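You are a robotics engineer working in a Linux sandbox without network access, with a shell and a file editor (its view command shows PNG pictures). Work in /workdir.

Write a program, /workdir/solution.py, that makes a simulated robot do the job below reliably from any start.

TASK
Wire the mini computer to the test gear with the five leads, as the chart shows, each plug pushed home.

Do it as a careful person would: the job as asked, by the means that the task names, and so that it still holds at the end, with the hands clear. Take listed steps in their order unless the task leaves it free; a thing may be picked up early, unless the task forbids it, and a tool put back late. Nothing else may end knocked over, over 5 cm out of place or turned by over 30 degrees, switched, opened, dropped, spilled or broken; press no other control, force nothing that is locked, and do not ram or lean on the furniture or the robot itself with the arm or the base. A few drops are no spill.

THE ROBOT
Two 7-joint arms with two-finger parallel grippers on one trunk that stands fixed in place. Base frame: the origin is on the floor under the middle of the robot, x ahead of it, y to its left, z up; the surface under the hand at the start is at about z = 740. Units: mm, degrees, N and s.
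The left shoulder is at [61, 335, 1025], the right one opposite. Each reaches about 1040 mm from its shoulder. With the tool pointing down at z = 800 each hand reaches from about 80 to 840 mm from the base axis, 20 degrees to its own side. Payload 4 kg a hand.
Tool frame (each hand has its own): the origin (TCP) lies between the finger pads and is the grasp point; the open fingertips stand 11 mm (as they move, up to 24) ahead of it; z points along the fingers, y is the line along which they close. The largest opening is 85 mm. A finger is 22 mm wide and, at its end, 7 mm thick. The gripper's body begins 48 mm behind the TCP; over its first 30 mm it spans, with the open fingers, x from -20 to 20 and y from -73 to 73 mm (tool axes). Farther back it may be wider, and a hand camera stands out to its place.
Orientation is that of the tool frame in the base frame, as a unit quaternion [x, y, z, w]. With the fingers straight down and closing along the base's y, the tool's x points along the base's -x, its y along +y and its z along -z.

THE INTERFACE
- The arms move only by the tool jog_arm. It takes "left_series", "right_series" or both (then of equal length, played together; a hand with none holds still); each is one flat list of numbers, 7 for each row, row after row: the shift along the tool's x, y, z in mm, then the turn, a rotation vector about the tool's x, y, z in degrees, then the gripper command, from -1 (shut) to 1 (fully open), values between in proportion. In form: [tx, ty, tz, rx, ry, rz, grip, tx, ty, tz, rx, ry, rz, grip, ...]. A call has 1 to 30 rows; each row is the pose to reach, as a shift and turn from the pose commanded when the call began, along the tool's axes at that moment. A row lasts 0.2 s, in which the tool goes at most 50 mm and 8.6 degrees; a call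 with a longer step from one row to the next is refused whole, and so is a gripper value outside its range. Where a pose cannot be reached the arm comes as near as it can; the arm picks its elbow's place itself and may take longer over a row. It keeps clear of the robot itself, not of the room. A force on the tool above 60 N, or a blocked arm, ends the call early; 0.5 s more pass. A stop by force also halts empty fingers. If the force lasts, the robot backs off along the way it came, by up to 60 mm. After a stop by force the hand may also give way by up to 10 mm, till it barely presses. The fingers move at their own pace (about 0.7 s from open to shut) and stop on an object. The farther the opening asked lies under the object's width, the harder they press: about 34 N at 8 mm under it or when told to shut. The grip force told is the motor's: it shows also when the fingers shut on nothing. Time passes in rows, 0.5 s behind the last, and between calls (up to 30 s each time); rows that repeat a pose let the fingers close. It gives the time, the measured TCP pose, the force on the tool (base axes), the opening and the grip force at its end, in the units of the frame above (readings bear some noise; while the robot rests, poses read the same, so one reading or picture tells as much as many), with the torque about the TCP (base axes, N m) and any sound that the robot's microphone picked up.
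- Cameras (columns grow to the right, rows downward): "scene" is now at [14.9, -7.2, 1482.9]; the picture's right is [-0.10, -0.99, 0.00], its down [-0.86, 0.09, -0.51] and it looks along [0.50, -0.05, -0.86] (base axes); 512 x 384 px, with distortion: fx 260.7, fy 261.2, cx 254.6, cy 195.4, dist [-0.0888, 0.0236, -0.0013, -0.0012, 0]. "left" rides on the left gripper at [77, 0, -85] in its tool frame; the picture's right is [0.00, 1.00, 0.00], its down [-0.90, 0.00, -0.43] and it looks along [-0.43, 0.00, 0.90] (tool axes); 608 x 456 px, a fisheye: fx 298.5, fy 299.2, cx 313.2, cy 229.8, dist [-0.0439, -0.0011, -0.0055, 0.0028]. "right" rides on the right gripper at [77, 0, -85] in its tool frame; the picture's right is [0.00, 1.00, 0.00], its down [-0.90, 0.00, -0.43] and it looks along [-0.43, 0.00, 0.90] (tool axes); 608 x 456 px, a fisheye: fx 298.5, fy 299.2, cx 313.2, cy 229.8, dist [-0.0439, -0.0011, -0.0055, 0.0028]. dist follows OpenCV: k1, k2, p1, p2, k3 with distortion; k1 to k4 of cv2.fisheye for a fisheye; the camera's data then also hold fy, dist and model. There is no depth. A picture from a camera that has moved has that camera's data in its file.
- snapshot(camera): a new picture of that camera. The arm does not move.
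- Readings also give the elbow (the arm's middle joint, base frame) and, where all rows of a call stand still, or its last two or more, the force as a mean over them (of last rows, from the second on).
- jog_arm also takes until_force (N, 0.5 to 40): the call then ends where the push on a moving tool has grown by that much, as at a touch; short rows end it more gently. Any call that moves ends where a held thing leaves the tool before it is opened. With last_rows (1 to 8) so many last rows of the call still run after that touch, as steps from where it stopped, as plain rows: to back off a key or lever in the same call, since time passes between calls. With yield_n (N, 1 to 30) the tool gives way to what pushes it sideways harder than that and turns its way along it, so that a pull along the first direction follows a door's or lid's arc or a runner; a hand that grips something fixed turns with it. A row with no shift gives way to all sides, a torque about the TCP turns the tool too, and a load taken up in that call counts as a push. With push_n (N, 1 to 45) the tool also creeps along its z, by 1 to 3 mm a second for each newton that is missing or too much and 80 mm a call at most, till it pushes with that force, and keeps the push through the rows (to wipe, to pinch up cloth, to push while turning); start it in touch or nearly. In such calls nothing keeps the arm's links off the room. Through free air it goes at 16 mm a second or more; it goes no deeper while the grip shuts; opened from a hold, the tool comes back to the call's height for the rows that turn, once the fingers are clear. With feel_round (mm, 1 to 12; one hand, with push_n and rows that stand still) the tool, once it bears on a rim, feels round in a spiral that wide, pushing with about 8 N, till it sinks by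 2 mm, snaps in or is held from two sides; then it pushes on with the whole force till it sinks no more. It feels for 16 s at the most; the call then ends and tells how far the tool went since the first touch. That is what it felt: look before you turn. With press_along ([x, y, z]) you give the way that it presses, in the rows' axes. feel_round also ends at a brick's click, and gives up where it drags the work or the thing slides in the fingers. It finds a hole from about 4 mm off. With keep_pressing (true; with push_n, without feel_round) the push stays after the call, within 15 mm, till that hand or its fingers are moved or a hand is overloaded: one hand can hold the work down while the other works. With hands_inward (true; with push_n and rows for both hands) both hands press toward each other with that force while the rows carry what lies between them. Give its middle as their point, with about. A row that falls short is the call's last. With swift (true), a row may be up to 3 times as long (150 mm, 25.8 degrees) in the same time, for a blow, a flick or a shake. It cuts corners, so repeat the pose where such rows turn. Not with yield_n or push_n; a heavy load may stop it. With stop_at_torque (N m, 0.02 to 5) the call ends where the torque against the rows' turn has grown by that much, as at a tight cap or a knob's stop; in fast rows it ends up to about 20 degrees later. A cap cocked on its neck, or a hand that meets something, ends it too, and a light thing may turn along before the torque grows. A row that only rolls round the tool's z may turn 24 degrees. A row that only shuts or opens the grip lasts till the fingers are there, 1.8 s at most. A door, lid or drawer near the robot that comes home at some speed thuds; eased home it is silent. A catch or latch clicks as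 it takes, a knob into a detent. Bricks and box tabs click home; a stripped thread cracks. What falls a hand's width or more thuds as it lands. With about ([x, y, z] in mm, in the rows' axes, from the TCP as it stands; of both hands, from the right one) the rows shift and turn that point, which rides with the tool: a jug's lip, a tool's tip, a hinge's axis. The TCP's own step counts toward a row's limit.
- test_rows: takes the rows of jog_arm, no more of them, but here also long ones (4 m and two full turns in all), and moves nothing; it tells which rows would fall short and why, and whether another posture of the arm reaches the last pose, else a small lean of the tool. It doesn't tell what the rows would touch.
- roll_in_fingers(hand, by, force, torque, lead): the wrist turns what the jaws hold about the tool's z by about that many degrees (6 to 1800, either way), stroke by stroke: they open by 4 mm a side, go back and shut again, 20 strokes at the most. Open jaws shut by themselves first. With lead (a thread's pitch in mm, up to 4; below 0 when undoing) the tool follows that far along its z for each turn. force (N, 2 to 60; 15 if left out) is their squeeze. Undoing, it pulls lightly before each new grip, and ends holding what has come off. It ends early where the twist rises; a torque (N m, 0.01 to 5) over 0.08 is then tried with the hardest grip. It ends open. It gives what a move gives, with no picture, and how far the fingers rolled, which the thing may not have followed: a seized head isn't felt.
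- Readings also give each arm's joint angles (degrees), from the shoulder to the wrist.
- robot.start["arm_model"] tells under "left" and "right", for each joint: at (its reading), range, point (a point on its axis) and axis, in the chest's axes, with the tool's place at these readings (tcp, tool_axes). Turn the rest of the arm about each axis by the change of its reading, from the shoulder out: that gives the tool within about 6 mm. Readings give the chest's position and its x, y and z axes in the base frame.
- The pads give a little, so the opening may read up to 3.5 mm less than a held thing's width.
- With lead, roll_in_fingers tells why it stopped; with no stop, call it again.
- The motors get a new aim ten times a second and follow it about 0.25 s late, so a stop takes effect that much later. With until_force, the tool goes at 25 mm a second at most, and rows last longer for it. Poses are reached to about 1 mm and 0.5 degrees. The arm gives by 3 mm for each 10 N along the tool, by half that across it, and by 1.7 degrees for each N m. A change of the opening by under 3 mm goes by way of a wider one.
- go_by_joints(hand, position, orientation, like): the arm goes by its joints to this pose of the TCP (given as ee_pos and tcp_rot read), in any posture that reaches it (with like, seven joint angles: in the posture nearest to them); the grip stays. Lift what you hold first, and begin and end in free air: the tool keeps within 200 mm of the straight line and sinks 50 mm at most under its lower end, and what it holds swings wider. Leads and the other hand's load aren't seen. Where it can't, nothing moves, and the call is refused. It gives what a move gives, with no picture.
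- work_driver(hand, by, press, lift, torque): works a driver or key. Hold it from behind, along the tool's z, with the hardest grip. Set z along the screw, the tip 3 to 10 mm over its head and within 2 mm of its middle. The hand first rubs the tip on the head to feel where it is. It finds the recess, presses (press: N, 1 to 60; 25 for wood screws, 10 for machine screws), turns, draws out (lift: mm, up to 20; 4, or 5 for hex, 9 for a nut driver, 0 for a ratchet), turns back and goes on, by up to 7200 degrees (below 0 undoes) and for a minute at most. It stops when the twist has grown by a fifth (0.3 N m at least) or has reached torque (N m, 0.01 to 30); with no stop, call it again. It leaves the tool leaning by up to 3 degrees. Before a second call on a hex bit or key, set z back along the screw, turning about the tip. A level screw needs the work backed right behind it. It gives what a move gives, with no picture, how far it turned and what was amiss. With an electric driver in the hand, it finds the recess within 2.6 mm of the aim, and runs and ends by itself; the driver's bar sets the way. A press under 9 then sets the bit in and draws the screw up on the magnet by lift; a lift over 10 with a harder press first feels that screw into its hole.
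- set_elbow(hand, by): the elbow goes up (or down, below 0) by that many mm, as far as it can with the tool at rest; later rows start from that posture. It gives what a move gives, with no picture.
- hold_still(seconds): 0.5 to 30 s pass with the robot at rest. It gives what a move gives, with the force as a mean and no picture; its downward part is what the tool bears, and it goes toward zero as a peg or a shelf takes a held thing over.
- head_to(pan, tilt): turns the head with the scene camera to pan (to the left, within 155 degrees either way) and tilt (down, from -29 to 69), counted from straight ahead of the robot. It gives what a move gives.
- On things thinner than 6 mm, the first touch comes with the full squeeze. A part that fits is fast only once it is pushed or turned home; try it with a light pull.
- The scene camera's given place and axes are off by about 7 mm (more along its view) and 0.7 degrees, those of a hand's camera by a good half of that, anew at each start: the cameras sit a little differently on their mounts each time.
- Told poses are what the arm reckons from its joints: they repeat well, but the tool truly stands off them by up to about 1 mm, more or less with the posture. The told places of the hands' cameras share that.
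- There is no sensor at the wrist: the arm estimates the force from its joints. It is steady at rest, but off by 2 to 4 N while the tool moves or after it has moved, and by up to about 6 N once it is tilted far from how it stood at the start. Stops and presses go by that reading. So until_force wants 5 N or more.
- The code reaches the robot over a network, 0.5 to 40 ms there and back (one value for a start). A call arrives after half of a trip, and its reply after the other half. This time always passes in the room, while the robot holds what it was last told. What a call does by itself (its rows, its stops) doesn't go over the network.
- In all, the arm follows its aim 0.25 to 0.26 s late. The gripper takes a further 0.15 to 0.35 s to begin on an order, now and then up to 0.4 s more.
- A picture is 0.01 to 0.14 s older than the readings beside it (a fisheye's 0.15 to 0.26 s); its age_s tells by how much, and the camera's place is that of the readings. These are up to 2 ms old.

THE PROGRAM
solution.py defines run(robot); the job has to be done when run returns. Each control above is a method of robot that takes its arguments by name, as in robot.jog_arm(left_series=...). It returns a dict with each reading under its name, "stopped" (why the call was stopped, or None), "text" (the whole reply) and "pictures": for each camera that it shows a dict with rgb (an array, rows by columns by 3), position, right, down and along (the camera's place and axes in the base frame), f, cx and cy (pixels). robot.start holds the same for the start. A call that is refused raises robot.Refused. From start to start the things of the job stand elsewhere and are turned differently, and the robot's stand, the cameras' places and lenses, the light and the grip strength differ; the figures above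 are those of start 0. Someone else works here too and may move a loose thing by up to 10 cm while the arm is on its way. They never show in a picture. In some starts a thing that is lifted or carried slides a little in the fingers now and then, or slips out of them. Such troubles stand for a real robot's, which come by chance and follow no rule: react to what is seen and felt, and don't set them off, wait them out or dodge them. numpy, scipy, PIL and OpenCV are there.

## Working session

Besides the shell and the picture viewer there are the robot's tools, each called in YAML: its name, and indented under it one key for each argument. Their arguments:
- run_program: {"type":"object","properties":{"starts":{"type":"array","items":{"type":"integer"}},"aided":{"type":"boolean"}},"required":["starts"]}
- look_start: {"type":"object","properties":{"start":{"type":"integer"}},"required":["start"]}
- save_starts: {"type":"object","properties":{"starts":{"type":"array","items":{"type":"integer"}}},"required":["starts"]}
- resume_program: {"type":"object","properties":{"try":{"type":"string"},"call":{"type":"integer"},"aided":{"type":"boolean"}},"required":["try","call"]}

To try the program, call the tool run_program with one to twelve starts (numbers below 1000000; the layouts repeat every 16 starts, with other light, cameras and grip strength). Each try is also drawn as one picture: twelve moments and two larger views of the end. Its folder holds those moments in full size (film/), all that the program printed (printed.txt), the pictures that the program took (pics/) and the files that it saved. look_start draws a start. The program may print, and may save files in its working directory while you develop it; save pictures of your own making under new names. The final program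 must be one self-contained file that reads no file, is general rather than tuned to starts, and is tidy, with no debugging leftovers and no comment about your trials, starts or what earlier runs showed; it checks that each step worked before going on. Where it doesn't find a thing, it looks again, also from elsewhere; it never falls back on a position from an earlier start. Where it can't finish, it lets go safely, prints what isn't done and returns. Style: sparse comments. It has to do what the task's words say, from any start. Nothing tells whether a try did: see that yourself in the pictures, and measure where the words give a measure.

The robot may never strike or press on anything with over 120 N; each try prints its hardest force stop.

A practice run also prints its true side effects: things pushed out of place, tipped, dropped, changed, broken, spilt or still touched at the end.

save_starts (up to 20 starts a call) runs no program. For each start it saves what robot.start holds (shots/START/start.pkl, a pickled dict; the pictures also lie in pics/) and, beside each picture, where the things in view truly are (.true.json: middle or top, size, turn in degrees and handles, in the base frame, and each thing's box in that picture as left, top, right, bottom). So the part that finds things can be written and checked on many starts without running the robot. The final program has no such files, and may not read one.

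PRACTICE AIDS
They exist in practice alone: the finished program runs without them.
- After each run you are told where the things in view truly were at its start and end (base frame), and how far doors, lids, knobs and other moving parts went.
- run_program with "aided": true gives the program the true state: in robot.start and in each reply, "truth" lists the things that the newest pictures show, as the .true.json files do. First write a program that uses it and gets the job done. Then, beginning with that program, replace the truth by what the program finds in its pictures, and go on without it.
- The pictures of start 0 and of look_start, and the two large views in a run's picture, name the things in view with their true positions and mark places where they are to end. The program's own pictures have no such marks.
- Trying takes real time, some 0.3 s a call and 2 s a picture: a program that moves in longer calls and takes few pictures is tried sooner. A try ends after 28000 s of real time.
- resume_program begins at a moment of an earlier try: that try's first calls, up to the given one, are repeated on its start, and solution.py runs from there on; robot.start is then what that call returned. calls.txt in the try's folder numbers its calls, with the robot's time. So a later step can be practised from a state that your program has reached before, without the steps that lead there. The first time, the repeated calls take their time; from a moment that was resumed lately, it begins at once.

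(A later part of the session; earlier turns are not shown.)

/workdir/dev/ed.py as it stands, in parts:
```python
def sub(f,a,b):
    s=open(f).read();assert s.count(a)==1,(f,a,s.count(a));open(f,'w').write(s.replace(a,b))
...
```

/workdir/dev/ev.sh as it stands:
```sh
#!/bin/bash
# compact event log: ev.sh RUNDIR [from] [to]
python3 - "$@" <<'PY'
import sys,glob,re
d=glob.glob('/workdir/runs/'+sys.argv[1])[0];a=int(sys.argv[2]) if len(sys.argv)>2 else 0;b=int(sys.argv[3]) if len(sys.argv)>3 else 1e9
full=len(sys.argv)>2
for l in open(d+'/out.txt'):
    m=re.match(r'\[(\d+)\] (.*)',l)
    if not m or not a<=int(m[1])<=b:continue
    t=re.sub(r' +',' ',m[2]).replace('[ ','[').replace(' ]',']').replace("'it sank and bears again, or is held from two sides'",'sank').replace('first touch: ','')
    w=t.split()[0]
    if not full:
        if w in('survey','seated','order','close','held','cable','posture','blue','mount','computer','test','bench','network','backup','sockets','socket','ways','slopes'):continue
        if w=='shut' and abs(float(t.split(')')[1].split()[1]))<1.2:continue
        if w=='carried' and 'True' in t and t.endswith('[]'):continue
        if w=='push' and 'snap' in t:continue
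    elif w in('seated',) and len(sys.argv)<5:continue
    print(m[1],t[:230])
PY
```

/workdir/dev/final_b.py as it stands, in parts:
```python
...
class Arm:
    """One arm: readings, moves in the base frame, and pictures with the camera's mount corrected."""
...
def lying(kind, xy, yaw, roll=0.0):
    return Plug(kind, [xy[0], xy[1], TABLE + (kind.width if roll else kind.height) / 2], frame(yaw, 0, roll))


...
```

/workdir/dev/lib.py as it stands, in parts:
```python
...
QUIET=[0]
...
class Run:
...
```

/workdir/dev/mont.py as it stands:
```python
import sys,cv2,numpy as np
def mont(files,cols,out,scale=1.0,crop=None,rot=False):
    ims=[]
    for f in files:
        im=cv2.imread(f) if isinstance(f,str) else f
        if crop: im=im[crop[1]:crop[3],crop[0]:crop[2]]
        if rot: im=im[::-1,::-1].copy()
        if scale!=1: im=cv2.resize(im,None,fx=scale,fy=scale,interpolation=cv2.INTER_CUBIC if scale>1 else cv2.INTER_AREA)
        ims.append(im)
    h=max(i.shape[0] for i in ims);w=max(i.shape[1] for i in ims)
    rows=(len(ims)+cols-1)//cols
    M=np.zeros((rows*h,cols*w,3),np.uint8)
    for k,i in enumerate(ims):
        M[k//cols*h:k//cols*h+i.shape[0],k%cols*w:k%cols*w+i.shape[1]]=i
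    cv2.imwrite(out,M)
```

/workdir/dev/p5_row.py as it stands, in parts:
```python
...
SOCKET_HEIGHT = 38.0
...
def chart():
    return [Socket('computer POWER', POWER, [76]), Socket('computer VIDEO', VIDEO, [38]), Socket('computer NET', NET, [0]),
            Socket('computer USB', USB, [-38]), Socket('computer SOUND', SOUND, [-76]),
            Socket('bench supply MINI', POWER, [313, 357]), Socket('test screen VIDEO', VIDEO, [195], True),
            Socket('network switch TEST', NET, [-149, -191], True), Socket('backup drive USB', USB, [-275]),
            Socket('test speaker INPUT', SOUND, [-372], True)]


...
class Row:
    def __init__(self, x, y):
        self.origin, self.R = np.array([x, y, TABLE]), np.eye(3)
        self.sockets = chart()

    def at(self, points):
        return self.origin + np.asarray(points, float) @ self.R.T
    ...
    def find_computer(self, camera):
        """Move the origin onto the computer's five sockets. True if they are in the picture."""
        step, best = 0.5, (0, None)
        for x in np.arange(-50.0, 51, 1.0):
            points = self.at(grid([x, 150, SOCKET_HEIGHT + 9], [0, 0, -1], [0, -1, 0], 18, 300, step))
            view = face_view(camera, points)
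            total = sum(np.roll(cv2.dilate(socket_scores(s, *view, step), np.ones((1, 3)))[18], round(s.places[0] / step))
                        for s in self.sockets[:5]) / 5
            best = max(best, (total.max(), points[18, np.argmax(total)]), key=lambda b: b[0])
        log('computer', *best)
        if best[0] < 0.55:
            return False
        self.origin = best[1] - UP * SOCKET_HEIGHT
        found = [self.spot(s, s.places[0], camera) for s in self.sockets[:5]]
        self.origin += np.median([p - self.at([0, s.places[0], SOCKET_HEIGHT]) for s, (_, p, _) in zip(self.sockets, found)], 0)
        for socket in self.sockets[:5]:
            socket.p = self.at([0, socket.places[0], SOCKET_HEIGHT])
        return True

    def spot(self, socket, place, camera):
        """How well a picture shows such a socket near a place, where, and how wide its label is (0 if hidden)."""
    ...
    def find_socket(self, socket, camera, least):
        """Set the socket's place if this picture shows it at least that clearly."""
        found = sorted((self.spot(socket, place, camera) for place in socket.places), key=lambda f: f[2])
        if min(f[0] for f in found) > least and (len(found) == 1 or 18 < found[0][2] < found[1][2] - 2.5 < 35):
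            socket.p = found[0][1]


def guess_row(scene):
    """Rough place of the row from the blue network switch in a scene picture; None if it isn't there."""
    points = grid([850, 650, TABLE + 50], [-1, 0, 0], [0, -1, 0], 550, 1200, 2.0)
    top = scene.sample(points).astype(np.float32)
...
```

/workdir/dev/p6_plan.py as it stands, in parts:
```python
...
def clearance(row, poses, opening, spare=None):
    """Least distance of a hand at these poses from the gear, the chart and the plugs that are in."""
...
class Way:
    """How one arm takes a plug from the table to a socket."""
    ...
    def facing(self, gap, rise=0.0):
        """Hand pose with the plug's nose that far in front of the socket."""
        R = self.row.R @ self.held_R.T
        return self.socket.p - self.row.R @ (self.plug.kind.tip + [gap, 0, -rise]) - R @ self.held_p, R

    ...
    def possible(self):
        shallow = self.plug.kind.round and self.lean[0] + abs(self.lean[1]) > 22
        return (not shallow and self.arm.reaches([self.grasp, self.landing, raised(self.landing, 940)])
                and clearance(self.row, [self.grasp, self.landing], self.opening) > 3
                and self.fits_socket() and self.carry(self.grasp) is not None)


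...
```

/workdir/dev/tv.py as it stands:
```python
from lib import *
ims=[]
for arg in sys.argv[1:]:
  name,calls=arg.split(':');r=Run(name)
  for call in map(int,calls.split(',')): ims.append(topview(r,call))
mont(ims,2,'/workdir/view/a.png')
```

```bash
cd /workdir && dev/ev.sh 032_start401 25 66 | cut -c1-330; cd dev && python3 tv.py 032_start401:28,56,77,97
```

```text
26  socket backup drive USB 0.94 [0. -0.4 3.2] 21.2
28  socket test speaker INPUT 0.79 [0. -0.4 4.4] 30.8
36 sockets [[530.0, 205.5], [530.0, 167.5], [530.0, 129.5], [530.0, 91.5], [530.0, 53.5], [530.5, 443.2], [529.5, 324.1], [535.4, -19.5], [534.3, -145.8], [536.1, -242.7]]
36 survey t 71.0 power(348 523 73 0.90 [(4.5, 0)]) power(389 510 72 0.85 [(4.5, 0)]) video(360 290 73 0.81 [(4.5, 0)]) video(318 302 74 0.76 [(4.5, 0)]) net(511 205 59 0.59 [(4.5, 0)]) net(472 225 60 0.54 [(4.5, 0)]) usb(348 57 70 0.
36  order ['sound', 'usb', 'net', 'video', 'power'] 6.0
36  ways [(20, 'computer SOUND', [490.0, -132.0])]
36 PLUG computer SOUND right [490. -132. 745.] 81
40  slopes [86. 60. 74. 78. 67. 49. 44. 42. 45.]
40  close [490.6 -129. 744.9] 79.17 0.03 0.97 [(4.5, 0), (3.0, 0)] 12 
46  shut (4, -13) 0 -0.4 [-4. 0. 23.2]
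47  held [-0.6 0.3 -0.] 0.99 0.0 w 9.6 
48  carried True {} [2.6 -0.9 -0.5] []
49  held [-0.8 -0.1 -0.] 0.83 0.0 w 9.6 
51  push 14 0 [19.3 0.7 0.1] [-0.7 -1.8 -0.3] ['[6.2, -0.1, 0.2]', 'heard: snap', sank]
52  push 18 0 [19.7 1. 0.2] [-15.9 -5.3 3.3] []
55  gap computer SOUND -3.41 0.26 0.81 
64 sockets [[530.0, 205.5], [530.0, 167.5], [530.0, 129.5], [530.0, 91.5], [530.0, 53.5], [530.5, 443.2], [529.5, 324.1], [535.4, -19.5], [534.3, -145.8], [536.1, -242.7]]
64 survey t 116.3 power(348 523 73 0.87 [(4.5, 0)]) power(389 510 73 0.79 [(4.5, 0)]) video(360 290 73 0.81 [(4.5, 0)]) video(318 302 74 0.77 [(4.5, 0)]) net(511 204 59 0.61 [(4.5, 0)]) net(472 224 60 0.55 [(4.5, 0)]) usb(348 56 68 0
64  order ['sound', 'usb', 'net', 'video', 'power'] 8.5
64  ways []
64 PULL sound right -20.0 40 [430. -2.] [370. 58.] []
```

View /workdir/view/a.png

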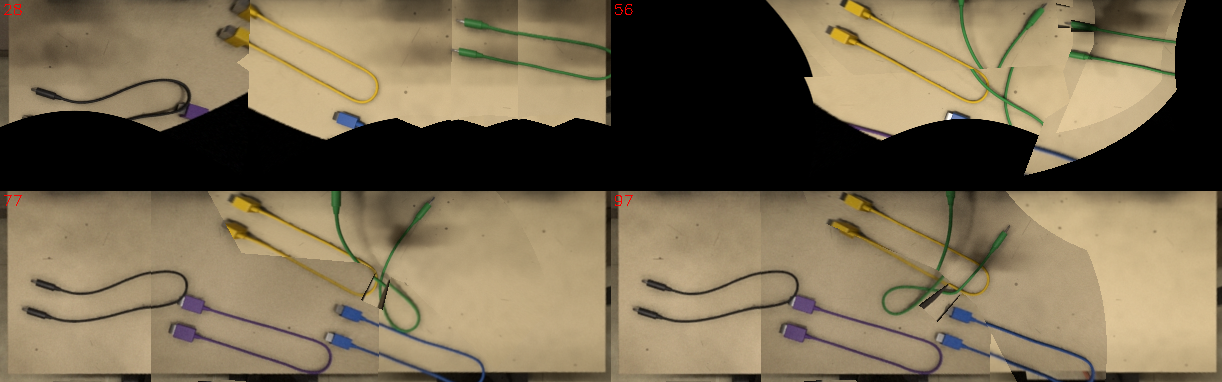

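```bash
cd /workdir/dev && cat lib.py | head -70; python3 tv.py 032_start401:36,64,85,105,125,145,165,186,201,221; grep -E '^\[(64|85|105|125|145|165|186|201|221)\] (survey)' ../runs/032_start401/out.txt | sed -E 's/(power|video|usb|net)\([^]]*\]\)//g' | cut -c1-200
```

```text
import sys,glob,pickle,json,os,time
sys.path.insert(0,'/workdir/dev')
for _f in sorted(glob.glob('/workdir/dev/p[0-9]_*.py')): exec(compile(open(_f).read(),_f,'exec'))
from mont import mont
np.set_printoptions(precision=2,suppress=True,linewidth=200)
def loadpic(png):
    p=json.load(open(png[:-4]+'.json'));p['rgb']=cv2.imread(png)[...,::-1].copy();return p
P0,R0=MOUNT
GAUGE=np.zeros(6)
def handcam(png,x):
    c=Camera(loadpic(png));side='left' if 'left' in png else 'right'
    R=c.R@R0.T;p=c.pos-R@np.array([76.8,0,-83.2 if side=='left' else -85.4])
    c.hand=p,R;c.pos=p+R@(P0+x[:3]+GAUGE[:3]);c.R=R@turn(GAUGE[3:])@R0@turn(x[3:6]);c.side=side;c.file=png;c.opening=85;return c
def survey(s):
    X=pickle.load(open('/workdir/dev/fingers.pkl','rb'))[1]
    d=glob.glob(f'/workdir/runs/00[57]_start{s}')[0]
    return {h:[handcam(f,X[s,h]) for f in sorted(glob.glob(f'{d}/pics/*_{h}.png'))] for h in ('left','right')}
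def truth(s): return json.load(open(f'/workdir/shots/{s%16}/pics/000_scene.true.json'))['things']
SURV=[0,1,2,3,4,5,6,8,10,11,13,15]
def grid0(o,ex,ey,w,h,res):
    a,b=np.meshgrid(np.arange(w)*res,np.arange(h)*res)
    return np.array(o,float)+a[...,None]*np.array(ex,float)+b[...,None]*np.array(ey,float)
BYCOL=dict(zip(('black','purple','yellow','blue','green'),KINDS))
def true_plugs(things):
    out=[]
    for t in things:
        if 'plug' in t['name']:
            k=BYCOL[t['name'].split()[0]];F=frame(t['yaw']+90)
            out.append(Plug(k,np.array(t['centre'],float)+F[:,0]*{'power':-1.1,'video':-2,'net':-2.8,'usb':-1.3,'sound':-3.6}[k.name],F))
    return out
def rowxy(V):
    p=V['left'][1].hand[0];s=int(V['left'][1].file.split('start')[1].split('/')[0]);cx=[t for t in truth(s) if 'chart' in t['name']][0]['centre'][0];return 482+50*round((cx-690)/50),-20+50*round((p[1]-330+20)/50)
def prep(c,x0,y0):
    c.table=lambda P:(P[...,0]<x0-2)&(P[...,0]>x0-268)&(P[...,1]>y0-452)&(P[...,1]<y0+432)
    c.maps=colour_maps(c,grid0([x0-20,y0+420,740],[0,-1,0],[-1,0,0],170,50,5));return c
def crop(c,plug,size=200,mm=32,kind=None,draw=True):
    u=c.project(plug.p);k=size/(2*mm*c.f[0]/np.linalg.norm(c.pos-plug.p))
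    M=np.array([[-k,0,size/2+k*u[0]],[0,-k,size/2+k*u[1]]])
    a=cv2.warpAffine(c.rgb[...,::-1].copy(),M,(size,size),flags=cv2.INTER_CUBIC)
    b=cv2.warpAffine((c.maps[plug.kind]*255).astype(np.uint8),M,(size,size));b=np.dstack([b]*3)
    if draw:
        for q in plug.outline(c)[1]@M[:,:2].T+M[:,2]:
            for im in (a,b):cv2.circle(im,tuple(int(v) for v in np.round(q)),1,(0,0,255),-1)
    cv2.putText(a,'%.2f'%plug.score,(2,14),0,.5,(255,255,255),1)
    return np.hstack([a,b])
QUIET=[0]
def log(*a):
    if not QUIET[0]:print(*[np.round(x,2) if isinstance(x,(float,np.floating)) else x for x in a])
class Run:
    def __init__(s,name):
        s.dir=glob.glob(f'/workdir/runs/{name}*')[0] if not os.path.isdir(name) else name
        s.log=pickle.load(open(s.dir+'/log.pkl','rb'))
        s.out=open(s.dir+'/out.txt').read()
        files=sorted(glob.glob(s.dir+'/pics/*.png'));files=[f for f in files if not os.path.basename(f).startswith('000')]
        files.sort(key=lambda f:int(os.path.basename(f).split('_')[0]))
        calls=[i for i,l in enumerate(s.log) if l[0]=='snapshot']
        s.files=dict(zip(calls,files));s.mount={};s.cache={}
        import re
        m=[l for l in s.out.split('\n') if re.match(r'\[\d+\] computer \d',l)][-1]
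        o=[float(v) for v in m.split('[')[-1].strip(']').split()]
        s.row=Row(o[0],o[1])
        m=[l for l in s.out.split('\n') if '] sockets ' in l]
        if m:
            for so,p in zip(s.row.sockets,eval(m[0].split('sockets ')[1])): so.p=None if p is None else np.r_[p,778.]
        for side in ('left','right'):
            cs=[i for i in calls if s.log[i][1]['camera']==side][:2]
            s.mount[side]=MOUNT
            s.mount[side]=fit_mount([s.cam(i,False) for i in cs]) or MOUNT
    def cam(s,i,maps=True):
        side=s.log[i][1]['camera'];p=dict(s.log[i][2]['pictures'][side]);p['rgb']=cv2.imread(s.files[i])[...,::-1].copy()
[64] survey t 116.3         sound(502 -55 -39 0.89 [(4.5, 0)])
[85] survey t 155.6         sound(459 -2 -36 0.89 [(4.5, 0)])
[105] survey t 188.2         sound(425 54 -34 0.86 [(4.5, 0)])
[125] survey t 222.4         sound(433 -6 -42 0.89 [(4.5, 0)])
[145] survey t 259.2         sound(394 -2 -83 0.87 [(4.5, 0)])
[165] survey t 292.9         sound(357 45 -94 0.87 [])
[186] survey t 325.6         sound(331 -17 -107 0.90 [])
[201] survey t 346.6         sound(331 -18 -107 0.88 [])
[221] survey t 378.4         sound(356 -72 -86 0.86 [(4.5, 0)])
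```

View /workdir/view/a.png

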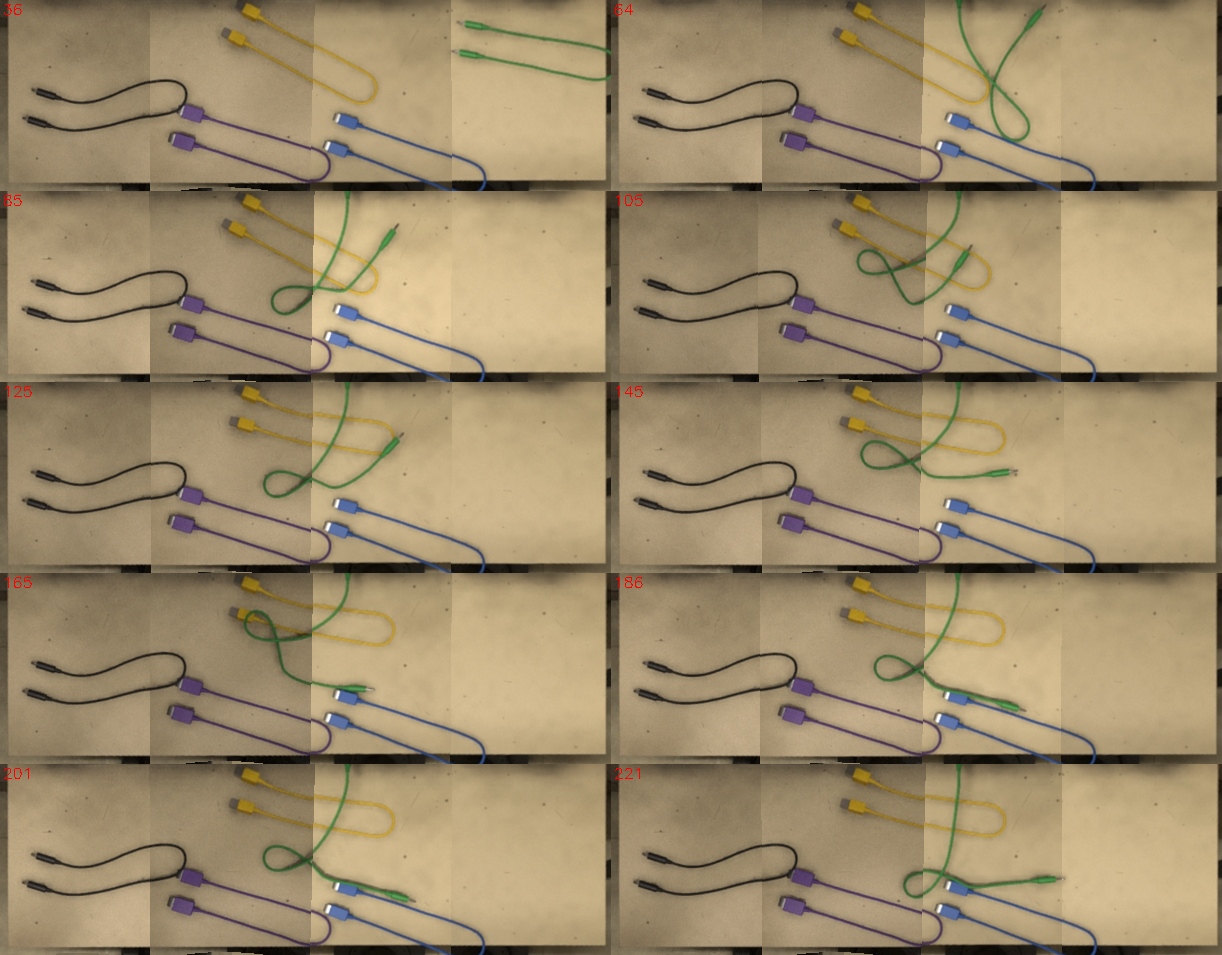

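```bash
cd /workdir/dev && cat > t60.py <<'E'
from lib import *
QUIET[0]=1
XY={0:(482,-20),4:(482,-20),15:(482,-20),1:(532,130),6:(532,30),8:(532,-20),11:(582,-20),14:(582,130)}
E=[]
for f in sorted(glob.glob('/workdir/runs/0[123]*/out.txt')):
    d=f.split('/')[-2]
    if d[:3] not in('015','016','017','018','019','020','032'):continue
    s=int(d.split('start')[1]);x0,y0=XY.get(s%16,(482,30))
    m=[l for l in open(f) if '] sockets ' in l]
    if not m:continue
    P=eval(m[0].split('sockets ')[1])
    if any(p is None for p in P):continue
    P=np.array(P)-[x0,y0];P[:,1]-=[76,38,0,-38,-76,313,195,-149,-275,-372]
    E.append(P);print(d,P[[2,5,6,7,8,9],0],P[[2,5,6,7,8,9],1])
E=np.array(E);print(E.mean(0).T,E.std(0).T)
print('mean of groups',(E[:,[2,5,6,7,8,9],0].mean(1)).std(), (E[:,[2,5,6,7,8,9],0].mean(1)).mean())
E
python3 t60.py
python3 - <<'E'
import sys;sys.path.insert(0,'/workdir/dev')
from lib import *
QUIET[0]=1
r=Run('032_start401');row=r.row;print(row.origin)
class A:
    side='right';sign=-1;shoulder=np.array([61,-335,1025.]);reaches=Arm.reaches
for so in row.sockets[7:]:
  pl=lying(so.kind,np.array([400,-60,745.]),-40)
  for dx in (0,-2,-4):
    p=so.p.copy();so.p=p+[dx,0,0]
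    out=[]
    for lean in Way.LEANS[:4]:
        w=Way(row,A(),pl,so,lean,4.5);out.append(clearance(row,[w.facing(-so.kind.nose)],so.kind.width,so))
    print(so.name,dx,np.array(out));so.p=p
E
```

```text
015_start0 [ 0.  -3.2 -1.6  0.5  0.5  1.1] [ 0.1 -1.1 -1.5 -0.6 -0.3 -0.3]
015_start1 [-0.5 -1.5  0.1 -0.5 -1.5 -1. ] [ 0.   0.9 -0.4  0.4  1.2  1.2]
015_start10 [-1.6  0.1 -1.   0.5  0.5  0.6] [-0.5 -1.1 -1.3  0.2  0.4  0.7]
015_start11 [ 0.  -2.5 -2.1  0.   0.6  0.5] [ 0.5 -0.4 -0.7  0.1 -0.7  0.5]
015_start12 [-3.  -3.  -3.  -0.1 -0.3 -0.8] [ 0.1  0.1  0.1 -2.4 -2.4 -1.5]
015_start15 [ 0.4 -3.8 -1.7 -0.1 -0.1 -0.6] [ 0.6  0.3  0.6 -0.2 -0.2 -0.5]
015_start2 [-1.  -1.6 -1.   1.7  0.1  0.6] [ 0.   0.9  0.  -0.5 -1.6 -0.8]
015_start3 [-1.5 -2.1  0.6 -0.5 -1.5 -0.5] [ 1.   1.1  1.4  0.3 -0.6  0.6]
015_start5 [-1.  -1.5 -1.  -0.4 -1.  -1. ] [ 0.4  0.1  0.4 -0.3 -1.2 -0.8]
015_start6 [-0.5 -2.  -1.   3.3  2.2  0.6] [-0.4  0.6 -0.4  1.2 -0.1 -0.5]
015_start7 [-1.5 -2.1 -2.6 -0.5 -0.5 -0.5] [ 0.5  0.6 -0.3 -1.4 -1.1 -1.5]
015_start9 [-1.  -0.4 -1.   1.6  0.6 -0.5] [-1.  -0.3 -1.   1.   0.2  0.6]
016_start3 [-1.5 -1.  -1.  -1.  -2.6 -0.5] [ 1.   1.3  0.6 -0.1 -0.2  0.2]
016_start5 [-2.  -0.9 -0.9 -0.9 -1.4 -1.4] [ 0.5  0.4  0.1 -1.4 -1.5 -1.1]
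016_start9 [-1.6 -1.1 -1.6  2.1  0.  -0.1] [-1.4 -0.3 -1.   0.7  0.6 -0.2]
017_start100 [ 0.  -1.5 -1.5  0.   1.1  0. ] [ 0.6 -0.4 -1.4  0.6 -0.6  0.2]
017_start101 [-0.5 -2.1 -0.5  1.6  0.  -0.5] [1.5 1.3 1.1 2.1 1.1 1.1]
017_start102 [-1.5 -0.5  0.1  1.7 -1.   0. ] [ 0.   1.8  0.8 -0.9 -0.9 -0.9]
017_start103 [-0.4 -1.  -1.5 -0.4 -1.5 -1. ] [0.5 0.2 0.9 0.1 0.9 0.1]
017_start104 [-1.  -1.5 -0.5 -0.5 -1.  -0.5] [1.  0.7 1.4 0.3 0.2 0.2]
017_start105 [ 0.5 -1.6  0.   0.5  0.   0. ] [1.  0.9 0.6 1.  1.4 1. ]
017_start106 [-0.5 -1.  -0.5 -0.5  0.1 -2.2] [ 0.4  0.1 -0.4  1.6  2.   1.2]
017_start107 [-1.5 -1.5  0.1 -1.  -1.  -1. ] [ 1.6  0.8 -0.1  0.8  1.6  1.6]
017_start108 [-2.  -3.6 -2.   1.4 -0.3  0.8] [ 1.   2.   1.  -0.6 -1.  -0.6]
017_start109 [-0.6  0.  -1.1  1.   0.5  0. ] [-0.1 -0.9 -0.5  1.8  1.2  0.8]
017_start110 [-1.5 -1.5 -1.5 -1.5 -3.7 -2.6] [-0.5 -0.1 -0.9 -1.7 -1.3 -0.9]
017_start111 [ 1.  -1.1 -1.   1.5  2.   1. ] [ 0.  -0.5 -0.4 -0.3 -0.4 -0.4]
018_start112 [-1.   0.1 -1.5 -0.5 -0.5 -1. ] [1.5 0.9 0.7 1.6 1.1 1.1]
018_start113 [0.  0.  0.  0.5 0.5 0. ] [ 0.  -0.4 -0.8  0.9  0.4  1.6]
018_start114 [-0.6 -0.6 -1.1 -1.6 -1.1 -1.1] [ 1.1  1.5  0.3 -1.   0.3  0.7]
018_start115 [-2.6 -3.7 -2.  -0.4 -1.5 -0.5] [ 0.  -0.6 -0.4 -0.1 -0.4  0. ]
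018_start116 [ 0.  -1.1 -1.1  0.  -0.5 -1. ] [0.  0.1 0.4 0.4 0.4 0.4]
018_start117 [-1.6 -0.5 -0.5 -1.1  0.6 -0.5] [ 0.3  0.2 -0.1  1.1 -0.1  0.3]
018_start118 [-1.  -2.1 -2.1 -0.4  0.7 -1. ] [ 0.4  0.5 -0.4 -1.1 -1.6 -1.2]
018_start119 [-2.  -3.1 -3.1  1.3  0.8  0.2] [ 0.  -0.3 -0.4  0.5  0.5  0. ]
018_start122 [-0.6 -0.6 -0.6  0.6 -0.6 -1.1] [ 0.9  0.9  1.3  0.2 -0.7 -0.3]
018_start123 [-0.5 -2.6 -2.1 -1.6 -0.5  0.6] [ 0.1 -0.1 -1.1 -2.  -0.7 -0.7]
018_start126 [ 0.   2.2  0.5 -0.5 -1.  -1. ] [-1.6 -0.7 -1.2  0.3 -0.8 -0.4]
018_start127 [-1.6 -1.6 -1.6 -2.1 -2.6 -2.1] [1.  1.  0.6 0.2 0.2 0.6]
019_start9 [-1.  -1.  -1.   0.6  0.6  0.6] [-1.  -1.  -1.4  0.8  0.2  0.6]
020_start192 [ 0.4 -2.2 -1.7  2.   1.   1. ] [ 0.5  0.  -0.7 -0.5  0.1  0.1]
020_start193 [ 0.5 -1.5 -1.6 -1.1 -2.8 -1.7] [1.  0.9 0.3 0.9 0.7 0.3]
020_start194 [-2.6 -3.1 -3.1  0.1  0.1 -0.4] [ 0.4  0.9  0.   0.  -0.7 -0.7]
020_start196 [-0.5 -1.6 -1.  -1.  -1.  -1. ] [0.1 0.6 0.5 0.  0.1 0.5]
020_start198 [-3.  -2.5 -1.4 -0.9 -1.4 -1.4] [-0.5 -0.2  0.3  0.1 -0.1 -0.5]
020_start200 [ 0.4 -1.7 -1.2  1.   1.  -0.6] [-1.9  0.  -0.3 -1.  -1.1 -0.3]
020_start201 [-1.5 -2.  -1.5  0.2  0.2  0.2] [-0.5 -0.1 -0.9 -0.4 -0.9 -0.1]
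020_start202 [-3.5 -3.  -2.4  0.2  0.1 -0.4] [ 1.   0.9  0.6 -0.6  0.1 -0.3]
020_start203 [-2.  -2.5 -0.3  0.8 -2.5 -2. ] [0.6 0.7 0.6 0.2 1.4 1. ]
020_start205 [-1.5 -1.  -1.  -1.5 -1.5 -1.5] [ 0.  -0.1 -0.4  0.8  0.4  1.2]
020_start206 [-2.6 -2.1 -2.1  0.7 -1.  -1. ] [1.  2.1 2.2 0.2 0.2 0.2]
020_start207 [-0.5 -1.1 -2.2  0.   0.   0.5] [ 1.  -0.1 -1.   0.7  1.4  1. ]
032_start400 [-1.   0.1  0.1 -1.5 -1.  -0.5] [ 0.1  0.4 -0.3  0.   0.1  0.9]
032_start401 [-2.  -1.5 -2.5  3.4  2.3  4.1] [-0.5  0.2 -0.9 -0.5 -0.8 -0.7]
032_start402 [-2.  -1.5 -1.5  0.4  0.6  1.2] [-0.2  0.1 -0.2 -1.1 -1.  -0.6]
032_start403 [-0.5 -1.1 -1.1 -1.1 -1.6 -1.6] [ 0.   0.5  0.  -0.5  0.   0.4]
032_start404 [-1.  -2.6 -3.2 -0.3  0.1 -0.5] [ 0.1  0.3  0.5  0.1 -0.7 -0.7]
032_start405 [-1.  -1.6 -1.   1.2  1.7  1.2] [ 0.  -0.7  0.   0.3  0.8  0.4]
032_start406 [ 0.  -2.7 -2.1  0.   0.  -0.5] [ 0.   0.7 -0.5 -0.4 -0.4 -0.9]
032_start408 [-0.6 -1.1 -1.1 -1.1 -1.1 -1.1] [-0.1 -0.4 -1.3  0.3 -0.1  0.3]
032_start410 [-1.5 -3.5 -3.5  0.1 -1.5 -0.4] [0.4 1.5 1.6 0.2 0.  0. ]
032_start411 [ 0.5 -2.2 -1.1  0.5  1.   0. ] [ 0.5 -0.3  0.6 -0.3  1.   0.1]
032_start414 [-2.5 -4.1 -3.  -3.5 -3.5 -3.5] [ 0.1 -0.1 -0.3 -2.  -1.9 -1.1]
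032_start416 [-1.  -0.4 -1.  -0.5 -0.5 -0.5] [-0.9  1.   1.5  0.  -0.1 -0.1]
[[-1.03 -1.03 -1.03 -1.03 -1.03 -1.63 -1.33  0.04 -0.4  -0.43]
 [ 0.21  0.21  0.21  0.21  0.21  0.31 -0.03  0.   -0.09  0.05]] [[0.97 0.97 0.97 0.97 0.97 1.13 0.92 1.22 1.25 1.09]
 [0.71 0.71 0.71 0.71 0.71 0.73 0.83 0.9  0.91 0.75]]
mean of groups 0.6874360765736701 -0.7989583333333355
[530.  129.5 740. ]
network switch TEST 0 [0.   0.03 0.25 0.2 ]
network switch TEST -2 [2.   2.03 2.25 2.2 ]
network switch TEST -4 [4.   4.03 4.25 4.2 ]
backup drive USB 0 [1.45 1.66 0.   1.99]
backup drive USB -2 [3.45 3.66 0.   3.99]
backup drive USB -4 [5.45 5.66 1.19 5.99]
test speaker INPUT 0 [0.   0.   0.   0.01]
test speaker INPUT -2 [1.56 1.73 0.   2.01]
test speaker INPUT -4 [3.56 3.73 0.   4.01]
```

```bash
cd /workdir/dev && cat ed.py && python3 - <<'E'
from ed import sub
sub('p5_row.py',"""        self.sockets = chart()

    def at(""","""        self.sockets, self.depths = chart(), []

    def at(""")
sub('p5_row.py',"""        for socket in self.sockets[:5]:
            socket.p = self.at([0, socket.places[0], SOCKET_HEIGHT])
        return True
""","""        for socket in self.sockets[:5]:
            socket.p = self.at([0, socket.places[0], SOCKET_HEIGHT])
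        self.depths = [self.origin[0]]
        return True
""")
sub('p5_row.py',"""            socket.p = found[0][1]
""","""            socket.p = found[0][1]
            # The faces are in line, so all the pictures together tell best how far off they are.
            self.depths.append(socket.p[0])
            for point in [self.origin] + [s.p for s in self.sockets if s.p is not None]:
                point[0] = np.median(self.depths)
""")
E
grep -n "depths" p5_row.py; cd ..; for s in 404 410 405; do echo == $s; dev/ev.sh 032_start$s | grep -vE ' (gap|push 18|pinched [23]|drawn True)' | cut -c1-150; done
```

```text
def sub(f,a,b):
    s=open(f).read();assert s.count(a)==1,(f,a,s.count(a));open(f,'w').write(s.replace(a,b))
def swap(f,start,end,new):
    s=open(f).read();i=s.index(start);j=s.index(end,i+1) if end else len(s);open(f,'w').write(s[:i]+new+s[j:])
58:        self.sockets, self.depths = chart(), []
95:        self.depths = [self.origin[0]]
116:            self.depths.append(socket.p[0])
118:                point[0] = np.median(self.depths)
== 404
39 PULL sound right 23.61 45 [446. -311.] [296. -390.] [(([411., -199.]), 62), (([395., -220.]), 62)]
59 PULL power left 31.83 45 [432. 21.] [254. -29.] [(([409., 141.]), 50), (([369., 124.]), 50)]
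78 PLUG computer POWER left [409. 116. 745.] 79
108 PLUG bench supply MINI left [349. 140. 745.] 69
137 PULL power left SWING 37.67 35 [289. 211.] [432. 273.] []
142  landed on something True [-0.3 0.1 2.8] [-2.8 -2. 7.9]
151 PULL power left SWING 35.02 35 [298. 223.] [416. 275.] []
173 PLUG network switch TEST right [423. -55. 747.] 99
188  push 14 0 [7.7 -0.5 0.2] [-0.4 -0.6 1.2] ['[8.9, -1.3, 0.5]', sank]
202 PLUG computer NET right [389. -87. 747.] 90
229 PULL video left 35.72 19.0 [304. 147.] [273. 149.] [(([273., 183.]), 91)]
248 PLUG computer VIDEO left [332. 167. 745.] 92
260 PLUG computer VIDEO left [332. 167. 746.] 92
272 PLUG test screen VIDEO left [273. 183. 746.] 91
301 PULL video left 31.3 25.0 [333. 113.] [312. 64.] [(([355., 30.]), -38)]
320 PLUG computer VIDEO left [364. 42. 745.] -21
349 PULL sound right 35.2 19.0 [363. -153.] [349. -201.] [(([379., -214.]), -24)]
368 PLUG computer SOUND right [390. -103. 745.] 36
384 PLUG computer SOUND right [390. -103. 745.] 36
396 PULL sound right 20.17 55.0 [249. -107.] [243. -116.] [(([363., -210.]), -38)]
415 PULL sound right 18.4 55.0 [240. -140.] [244. -181.] [(([392., -217.]), -14)]
434 PULL sound right 16.2 55.0 [242. -179.] [224. -238.] [(([327., -351.]), -48)]
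453 PULL net right SWING 3.95 35 [264. -93.] [358. -193.] []
472 PLUG computer SOUND right [386. -147. 745.] 79
502 PLUG test speaker INPUT right [445. -195. 745.] 15
515 PULL usb right 27.07 19.0 [291. -219.] [267. -237.] [(([245., -214.]), 133)]
534 PULL usb right 28.83 19.0 [266. -237.] [290. -217.] [(([271., -191.]), 125)]
541  pinched 5.6 [0.8 0.8 2.8]
553 PULL usb right 12.67 22.0 [294. -227.] [378. -195.] [(([374., -153.]), 95)]
572 PULL net right SWING 18.56 35 [292. -93.] [381. -13.] []
592 PLUG backup drive USB right [296. -159. 744.] 139
621 PLUG computer USB right [369. -136. 745.] 103
633 PLUG computer USB right [369. -136. 745.] 103
645 PULL usb right 28.15 31.0 [389. -205.] [348. -241.] [(([290., -196.]), 142)]
664 PLUG computer USB right [296. -193. 744.] 136
692 PULL sound right 18.37 55.0 [305. -89.] [289. -94.] [(([316., -244.]), -80)]
711 PLUG test speaker INPUT right [386. -202. 745.] -32
725  back 25.0 25.0
751 TOUCH test speaker INPUT 10.0 True
763 TOUCH backup drive USB 17.2 True
773 TOUCH network switch TEST 15.2 True
783 TOUCH computer SOUND 9.6 True
793 TOUCH computer USB 17.2 True
803 TOUCH computer NET 15.2 True
814 TOUCH computer VIDEO 21.2 True
825 TOUCH computer POWER 10.8 True
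836 TOUCH test screen VIDEO 20.8 True
847 TOUCH bench supply MINI 10.8 True
== 410
36 PULL sound left 31.28 45 [439. -322.] [235. -362.] [(([404., -201.]), 50), (([360., -202.]), 50)]
59 PULL net right 7.71 45 [425. -109.] [280. -138.] [(([430., 20.]), 50), (([387., 11.]), 50)]
78 PULL power left 29.91 45 [347. 180.] [368. 5.] [(([415., 194.]), 75), (([380., 220.]), 75)]
97 PLUG network switch TEST right [432. -2. 746.] 63
124 PLUG computer NET left [370. 21. 746.] 68
139 PLUG computer NET left [371. 22. 746.] 68
167 PULL power left -20.0 40 [406. 134.] [326. 74.] []
190 PULL power left -20.0 40 [347. 71.] [321. 131.] []
209 PULL power left 27.7 34.0 [435. 125.] [367. 114.] [(([332., 190.]), 115)]
229 PLUG computer POWER left [336. 194. 745.] 112
240  back 32.0 32.0
259 PLUG bench supply MINI left [303. 183. 745.] 100
266  landed on something True [0.5 0.7 3.1] [-3.2 0.1 11.3]
275 PLUG bench supply MINI left [306. 187. 745.] 96
306 PULL power left SWING 37.69 35 [296. 230.] [390. 290.] []
325 PULL power left SWING 42.4 35 [305. 236.] [376. 282.] []
347 PULL video left 35.29 19.0 [307. 163.] [276. 162.] [(([272., 196.]), 96)]
366 PLUG computer VIDEO left [335. 188. 745.] 94
378 PLUG computer VIDEO left [335. 188. 746.] 95
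390 PLUG test screen VIDEO left [272. 195. 746.] 98
418 PULL video left 22.05 22.0 [404. 202.] [321. 344.] [(([342., 383.]), 61)]
426  drawn False {'until_force': 8} 2.7 [4.2 -1.4 -0.4] ['the force on the tool changed by as much as was asked']
437 PLUG computer VIDEO left [390. 370. 746.] 33
453 PLUG computer VIDEO left [388. 370. 746.] 37
463 PULL video left 22.43 34.0 [311. 343.] [296. 359.] [(([352., 421.]), 48)]
485 PLUG computer VIDEO left [311. 329. 745.] 89
513 PLUG test speaker INPUT right [393. -199. 745.] 49
542 PLUG computer SOUND right [347. -184. 745.] 56
570 PULL sound right SWING 32.85 35 [329. -222.] [416. -179.] []
589 PULL sound right SWING 32.48 35 [344. -199.] [441. -169.] []
608 PLUG backup drive USB right [335. -148. 744.] 65
620 PLUG backup drive USB right [336. -147. 744.] 66
632 PLUG computer USB right [295. -129. 744.] 67
646  push 14 0 [8.9 -0. -0.8] [-1.5 0.7 1.8] ['[2.8, 0.0, 0.0]', sank]
660 PLUG backup drive USB right [367. -151. 744.] -38
698 TOUCH test speaker INPUT 9.6 True
709 TOUCH backup drive USB 17.1 True
719 TOUCH network switch TEST 15.3 True
729 TOUCH computer SOUND 9.6 True
739 TOUCH computer USB 17.1 True
750 TOUCH computer NET 15.3 True
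760 TOUCH computer VIDEO 21.3 True
771 TOUCH computer POWER 10.8 True
782 TOUCH test screen VIDEO 21.3 True
793 TOUCH bench supply MINI 10.8 True
== 405
36 PLUG computer POWER left [392. 293. 745.] 112
50 PLUG computer POWER left [392. 293. 745.] 112
64 PULL power left 30.61 45 [425. 97.] [287. 19.] [(([383., 207.]), 75), (([344., 189.]), 75)]
84 PLUG computer POWER left [368. 202. 745.] 70
113 PLUG bench supply MINI left [322. 205. 745.] 73
142 PULL power left SWING 38.32 35 [310. 260.] [359. 211.] []
161 PLUG computer VIDEO left [281. 271. 745.] 96
192 PLUG test screen VIDEO left [237. 263. 746.] 88
220 PULL sound right 14.31 45 [352. -352.] [250. -393.] [(([404., -236.]), 50), (([376., -216.]), 50)]
241 PULL power left SWING 40.9 35 [283. 198.] [362. 144.] []
260 PLUG network switch TEST right [381. 7. 746.] 73
287 PLUG computer NET left [335. -6. 746.] 71
315 PLUG test speaker INPUT right [412. -239. 745.] 44
344 PLUG computer SOUND right [364. -218. 745.] 82
374 PULL net right SWING 41.6 35 [264. -63.] [346. -146.] []
393 PULL net right SWING 41.16 35 [300. -116.] [378. -163.] []
412 PLUG backup drive USB right [350. -64. 745.] 78
424 PLUG computer USB right [240. -53. 745.] 102
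451 PLUG backup drive USB right [347. -59. 744.] 72
463 PULL usb right 27.4 40.0 [283. -126.] [267. -134.] [(([303., -230.]), -70)]
483 PLUG backup drive USB right [312. -73. 745.] 84
495 PLUG backup drive USB right [312. -73. 745.] 84
507 PULL usb right -20.0 40 [278. -147.] [321. -87.] []
514  pinched 1.3 [-2. 1. 10.5]
515  drawn False {'until_force': 8} 1.3 [-0.8 0.6 5.6] ['the force on the tool changed by as much as was asked']
526 PLUG backup drive USB right [350. -11. 745.] 78
538 PLUG backup drive USB right [351. -10. 745.] 78
550 PULL usb right 17.44 52.0 [277. -57.] [259. -66.] [(([303., -201.]), -72)]
569 PLUG backup drive USB right [321. -31. 744.] 77
582  FAILED
595 PLUG backup drive USB right [323. -35. 745.] 86
629 TOUCH test speaker INPUT 9.9 True
640 TOUCH backup drive USB 17.2 True
650 TOUCH network switch TEST 15.1 True
660 TOUCH computer SOUND 9.9 True
670 TOUCH computer USB 17.2 True
681 TOUCH computer NET 15.1 True
691 TOUCH computer VIDEO 20.8 True
702 TOUCH computer POWER 10.9 True
713 TOUCH test screen VIDEO 20.8 True
725 TOUCH bench supply MINI 10.9 True
```

```bash
cd /workdir/dev && cat > t61.py <<'E'
from lib import *
QUIET[0]=1
class A:
    def __init__(s,sign): s.sign=sign;s.shoulder=np.array([61,335*sign,1025.])
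    reaches=Arm.reaches
for x0,y0 in ((478,-20),(586,130),(586,-20)):
  row=Row(x0,y0)
  for s in row.sockets:s.p=row.at([0,s.places[0],38]);s.plugged=True
  for so in row.sockets:
    out=[]
    for dy in ((0,) if 'computer' in so.name else (-3,3)):
      so.p=row.at([0,so.places[0]+dy,38]);so.plugged=False
      pl=lying(so.kind,row.at([-140,so.places[0]*0.6,5]),40)
      arm=A(1 if so.places[0]>0 else -1)
      cl=[clearance(row,[Way(row,arm,pl,so,lean,4.5).facing(-so.kind.nose)],so.kind.width,so) for lean in Way.LEANS]
      ok=[Way(row,arm,pl,so,lean,4.5).possible() for lean in Way.LEANS]
      out.append('%.1f %d/%d'%(max(cl),sum(ok),len(ok)));so.plugged=True
    print(x0,y0,so.name,out)
E
python3 t61.py; cat p1_core.py p3_calib.py
```

```text
478 -20 computer POWER ['6.5 7/18']
478 -20 computer VIDEO ['6.8 18/18']
478 -20 computer NET ['6.3 18/18']
478 -20 computer USB ['7.0 18/18']
478 -20 computer SOUND ['6.6 12/18']
478 -20 bench supply MINI ['6.5 7/18', '6.5 7/18']
478 -20 test screen VIDEO ['6.7 8/18', '6.7 8/18']
478 -20 network switch TEST ['6.3 15/18', '6.3 15/18']
478 -20 backup drive USB ['7.0 2/18', '7.0 2/18']
478 -20 test speaker INPUT ['6.6 0/18', '6.6 0/18']
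586 130 computer POWER ['6.5 7/18']
586 130 computer VIDEO ['6.8 18/18']
586 130 computer NET ['6.3 13/18']
586 130 computer USB ['7.0 18/18']
586 130 computer SOUND ['6.6 12/18']
586 130 bench supply MINI ['6.5 7/18', '6.5 7/18']
586 130 test screen VIDEO ['6.7 8/18', '6.7 8/18']
586 130 network switch TEST ['6.3 18/18', '6.3 18/18']
586 130 backup drive USB ['7.0 13/18', '7.0 13/18']
586 130 test speaker INPUT ['6.6 7/18', '6.6 7/18']
586 -20 computer POWER ['6.5 7/18']
586 -20 computer VIDEO ['6.8 18/18']
586 -20 computer NET ['6.3 18/18']
586 -20 computer USB ['7.0 18/18']
586 -20 computer SOUND ['6.6 12/18']
586 -20 bench supply MINI ['6.5 7/18', '6.5 7/18']
586 -20 test screen VIDEO ['6.7 8/18', '6.7 8/18']
586 -20 network switch TEST ['6.3 18/18', '6.3 18/18']
586 -20 backup drive USB ['7.0 13/18', '7.0 13/18']
586 -20 test speaker INPUT ['6.6 7/18', '6.6 7/18']
"""Wire the mini computer to the test gear with five leads."""
from itertools import combinations, permutations, product

import cv2
import numpy as np
from scipy import ndimage
from scipy.optimize import least_squares
from scipy.spatial.transform import Rotation

TABLE = 740.0
UP = np.array([0.0, 0.0, 1.0])

# Nominal place and axes of a hand camera in the tool frame.
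MOUNT = np.array([77.0, 0.0, -85.0]), np.array([[0, -0.90283, -0.43], [1, 0, 0], [0, -0.43, 0.90283]])


def turn(vector):
    return Rotation.from_rotvec(vector, degrees=True).as_matrix()


def turn_between(a, b):
    """Rotation vector (degrees, in a's axes) that takes frame a to frame b."""
    return Rotation.from_matrix(a.T @ b).as_rotvec(degrees=True)


def frame(yaw, pitch=0.0, roll=0.0):
    """Axes of a plug: x to its nose, z up; pitch lifts the nose."""
    return turn([0, 0, yaw]) @ turn([0, -pitch, 0]) @ turn([roll, 0, 0])


def tool(yaw, tilt=0.0, roll=0.0):
    """Hand pointing down, its camera behind the heading; tilt leans the fingertips forward."""
    return frame(yaw, 0, roll) @ turn([0, -tilt, 0]) @ np.diag([-1.0, 1.0, -1.0])


def angles(R):
    """Yaw, tilt and roll of a hand."""
    yaw, roll, tilt = Rotation.from_matrix(R @ np.diag([-1.0, 1.0, -1.0])).as_euler('ZXY', degrees=True)
    return np.array([yaw, -tilt, roll])


def wrap(angle):
    return (angle + 180.0) % 360.0 - 180.0


def heading(v):
    return float(np.degrees(np.arctan2(v[1], v[0])))


def unit(v):
    return v / (np.linalg.norm(v, axis=-1, keepdims=True) + 1e-12)


def grid(corner, down, right, height, width, step):
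    """Points of a flat raster in space."""
    rows, columns = np.mgrid[:int(height / step) + 1, :int(width / step) + 1] * step
    return np.array(corner, float) + rows[..., None] * np.array(down, float) + columns[..., None] * np.array(right, float)


def finger_reach(opening):
    """How far the fingertips stand ahead of the TCP."""
    return np.sqrt(57.15 ** 2 - (opening / 2 - 5.5) ** 2) - 32.0


class Camera:
    def __init__(self, picture):
        self.rgb = picture['rgb']
        self.pos = np.array(picture['position'], float)
        u, _, vt = np.linalg.svd(np.array([picture['right'], picture['down'], picture['along']], float).T)
        self.R = u @ vt
        self.f = np.array([picture['f'], picture.get('fy', picture['f'])])
        self.c = np.array([picture['cx'], picture['cy']])
        self.k = np.array(picture['dist'], float)
        self.fisheye = picture['model'] == 'fisheye'

    def pixels(self, q):
        """Pixels of points given in the camera's own axes."""
        k = self.k
        if self.fisheye:
            r = np.hypot(q[..., 0], q[..., 1]) + 1e-9
            t = np.minimum(np.arctan2(r, q[..., 2]), 1.5)
            s = t * t
            return q[..., :2] * (t * (1 + s * (k[0] + s * (k[1] + s * (k[2] + s * k[3])))) / r)[..., None] * self.f + self.c
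        z = np.maximum(q[..., 2], 1.0)
        x, y = q[..., 0] / z, q[..., 1] / z
        s = x * x + y * y
        g = 1 + s * (k[0] + s * (k[1] + s * k[4]))
        return np.stack([x * g + 2 * k[2] * x * y + k[3] * (s + 2 * x * x),
                         y * g + k[2] * (s + 2 * y * y) + 2 * k[3] * x * y], -1) * self.f + self.c

    def project(self, points):
        return self.pixels((np.asarray(points, float) - self.pos) @ self.R)

    def shows(self, points):
        """Which points are inside a hand camera's picture and not behind the fingers."""
        q = (np.asarray(points, float) - self.pos) @ self.R
        px = self.pixels(q)
        inside = ((px > 3) & (px < np.array(self.rgb.shape[1::-1]) - 4)).all(-1) & (q[..., 2] > 0.55 * np.linalg.norm(q, axis=-1))
        p, R = self.hand
        eye, ray = (self.pos - p) @ R, q @ (self.R.T @ R)
        at = eye + ray * ((eye[0] - 11) / np.maximum(-ray[..., :1], 1e-3))
        side = np.abs(at[..., 1]) - self.opening / 2
        return inside & ((at[..., 2] > finger_reach(self.opening) + 2 - 0.7 * np.maximum(side - 20, 0)) | ((side < 1) & (at[..., 2] > -12)))

    def on_table(self, points):
        """Which points have the free table behind them."""
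        ray = np.asarray(points, float) - self.pos
        return self.table(self.pos + ray * ((TABLE - self.pos[2]) / ray[..., 2:]))

    def sample(self, points, image=None):
        """Picture values at a 2-D grid of points in space."""
        px = self.project(points).astype(np.float32)
        image = self.rgb if image is None else image
        return cv2.remap(image, px[..., 0], px[..., 1], cv2.INTER_LINEAR)


# Straight stretches of the open gripper's outline on one side, as a hand camera sees it (tool frame).
OUTLINE = np.array([
    [9.69, -49.86, 10.80, 9.48, -44.34, 11.00], [4.26, -42.46, 12.51, -7.66, -42.52, 12.50],
    [-10.99, -42.53, 3.36, -11.00, -42.54, -24.59], [6.59, -56.06, -22.93, 6.62, -55.97, -3.08],
    [6.76, -64.80, -30.82, 6.77, -59.75, -28.81], [11.52, -70.61, -64.63, 11.64, -72.95, -45.70],
    [16.28, -32.57, -43.62, 16.59, -22.27, -55.70], [16.47, -29.99, -64.91, 16.52, -36.98, -56.69],
    [9.49, -14.78, -46.49, 9.70, -8.51, -46.60]]).reshape(-1, 2, 3)


def lookup(image, px):
    px = px.astype(np.float32)
    return cv2.remap(image, px[..., 0], px[..., 1], cv2.INTER_CUBIC, borderMode=cv2.BORDER_REPLICATE)


def profiles(image, px, normals, reach):
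    """Picture values along the normals through px, every quarter pixel."""
    s = np.arange(-reach - 1, reach + 1.01, 0.25)
    side = normals[:, ::-1] * [-1, 1]
    return s, sum(lookup(image, (px + w * side)[:, None] + normals[:, None] * s[None, :, None]) for w in (-1, 0, 1)) / 3


def peaks(s, slope):
    """Place and height of each row's highest slope."""
    k = np.argmax(slope[:, 4:-4], 1) + 4
    a, b, c = (slope[np.arange(len(k)), k + i] for i in (-1, 0, 1))
    return s[k] + 0.25 * np.clip((a - c) / (2 * (a - 2 * b + c) - 1e-9), -1, 1), b


def fit_mount(cameras):
    """The true mount of a hand camera, from the open fingers in its pictures; None if they don't fit."""
    camera = cameras[0]
    greys = [c.rgb.astype(np.float32).mean(2) for c in cameras]
    ends = np.concatenate([OUTLINE, OUTLINE[:, ::-1] * [1, -1, 1]])
    t = np.linspace(0, 1, 8)[None, :, None]
    points = (ends[:, :1] * (1 - t) + ends[:, 1:] * t).reshape(-1, 3)
    along = np.repeat(unit(ends[:, 1] - ends[:, 0]), 8, 0)

    def seen(x, p=points):
        return camera.pixels((p - MOUNT[0] - x[:3]) @ (MOUNT[1] @ turn(x[3:6])))

    normals = unit(seen(np.zeros(6), points + 0.1 * along) - seen(np.zeros(6)))[:, ::-1] * [1, -1]
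    smooth = cv2.GaussianBlur(np.log(np.max(greys, 0) + 20), (0, 0), 2)
    shifts = np.stack(np.meshgrid(*[np.arange(-14.0, 14.1)] * 3), -1).reshape(-1, 3)
    px = camera.pixels((points - MOUNT[0] - shifts[:, None]) @ MOUNT[1])
    slope = lookup(cv2.Sobel(smooth, -1, 1, 0), px) * normals[:, 0] + lookup(cv2.Sobel(smooth, -1, 0, 1), px) * normals[:, 1]
    x = np.r_[shifts[np.argmax(slope.sum(1))], 0, 0, 0, 0]
    for reach in (5, 3, 2):
        px, index, edges = seen(x), [], []
        for grey in greys:
            s, values = profiles(grey, px, normals, reach)
            offset, height = peaks(s, 4 * ndimage.gaussian_filter1d(values, 3, order=1, mode='nearest'))
            index.append(np.flatnonzero(height > 8))
            edges.append((px + normals * offset[:, None])[index[-1]])
        index, edges = np.concatenate(index), np.concatenate(edges)
        if len(index) < 60:
            return None
        fit = least_squares(lambda x: np.r_[((seen(x)[index] - edges) * normals[index]).sum(1) + x[6], 0.2 * x[3:6]],
                            x, loss='cauchy', f_scale=0.25)
        x = fit.x
    return (MOUNT[0] + x[:3], MOUNT[1] @ turn(x[3:6])) if np.median(np.abs(fit.fun)) < 0.35 else None
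```

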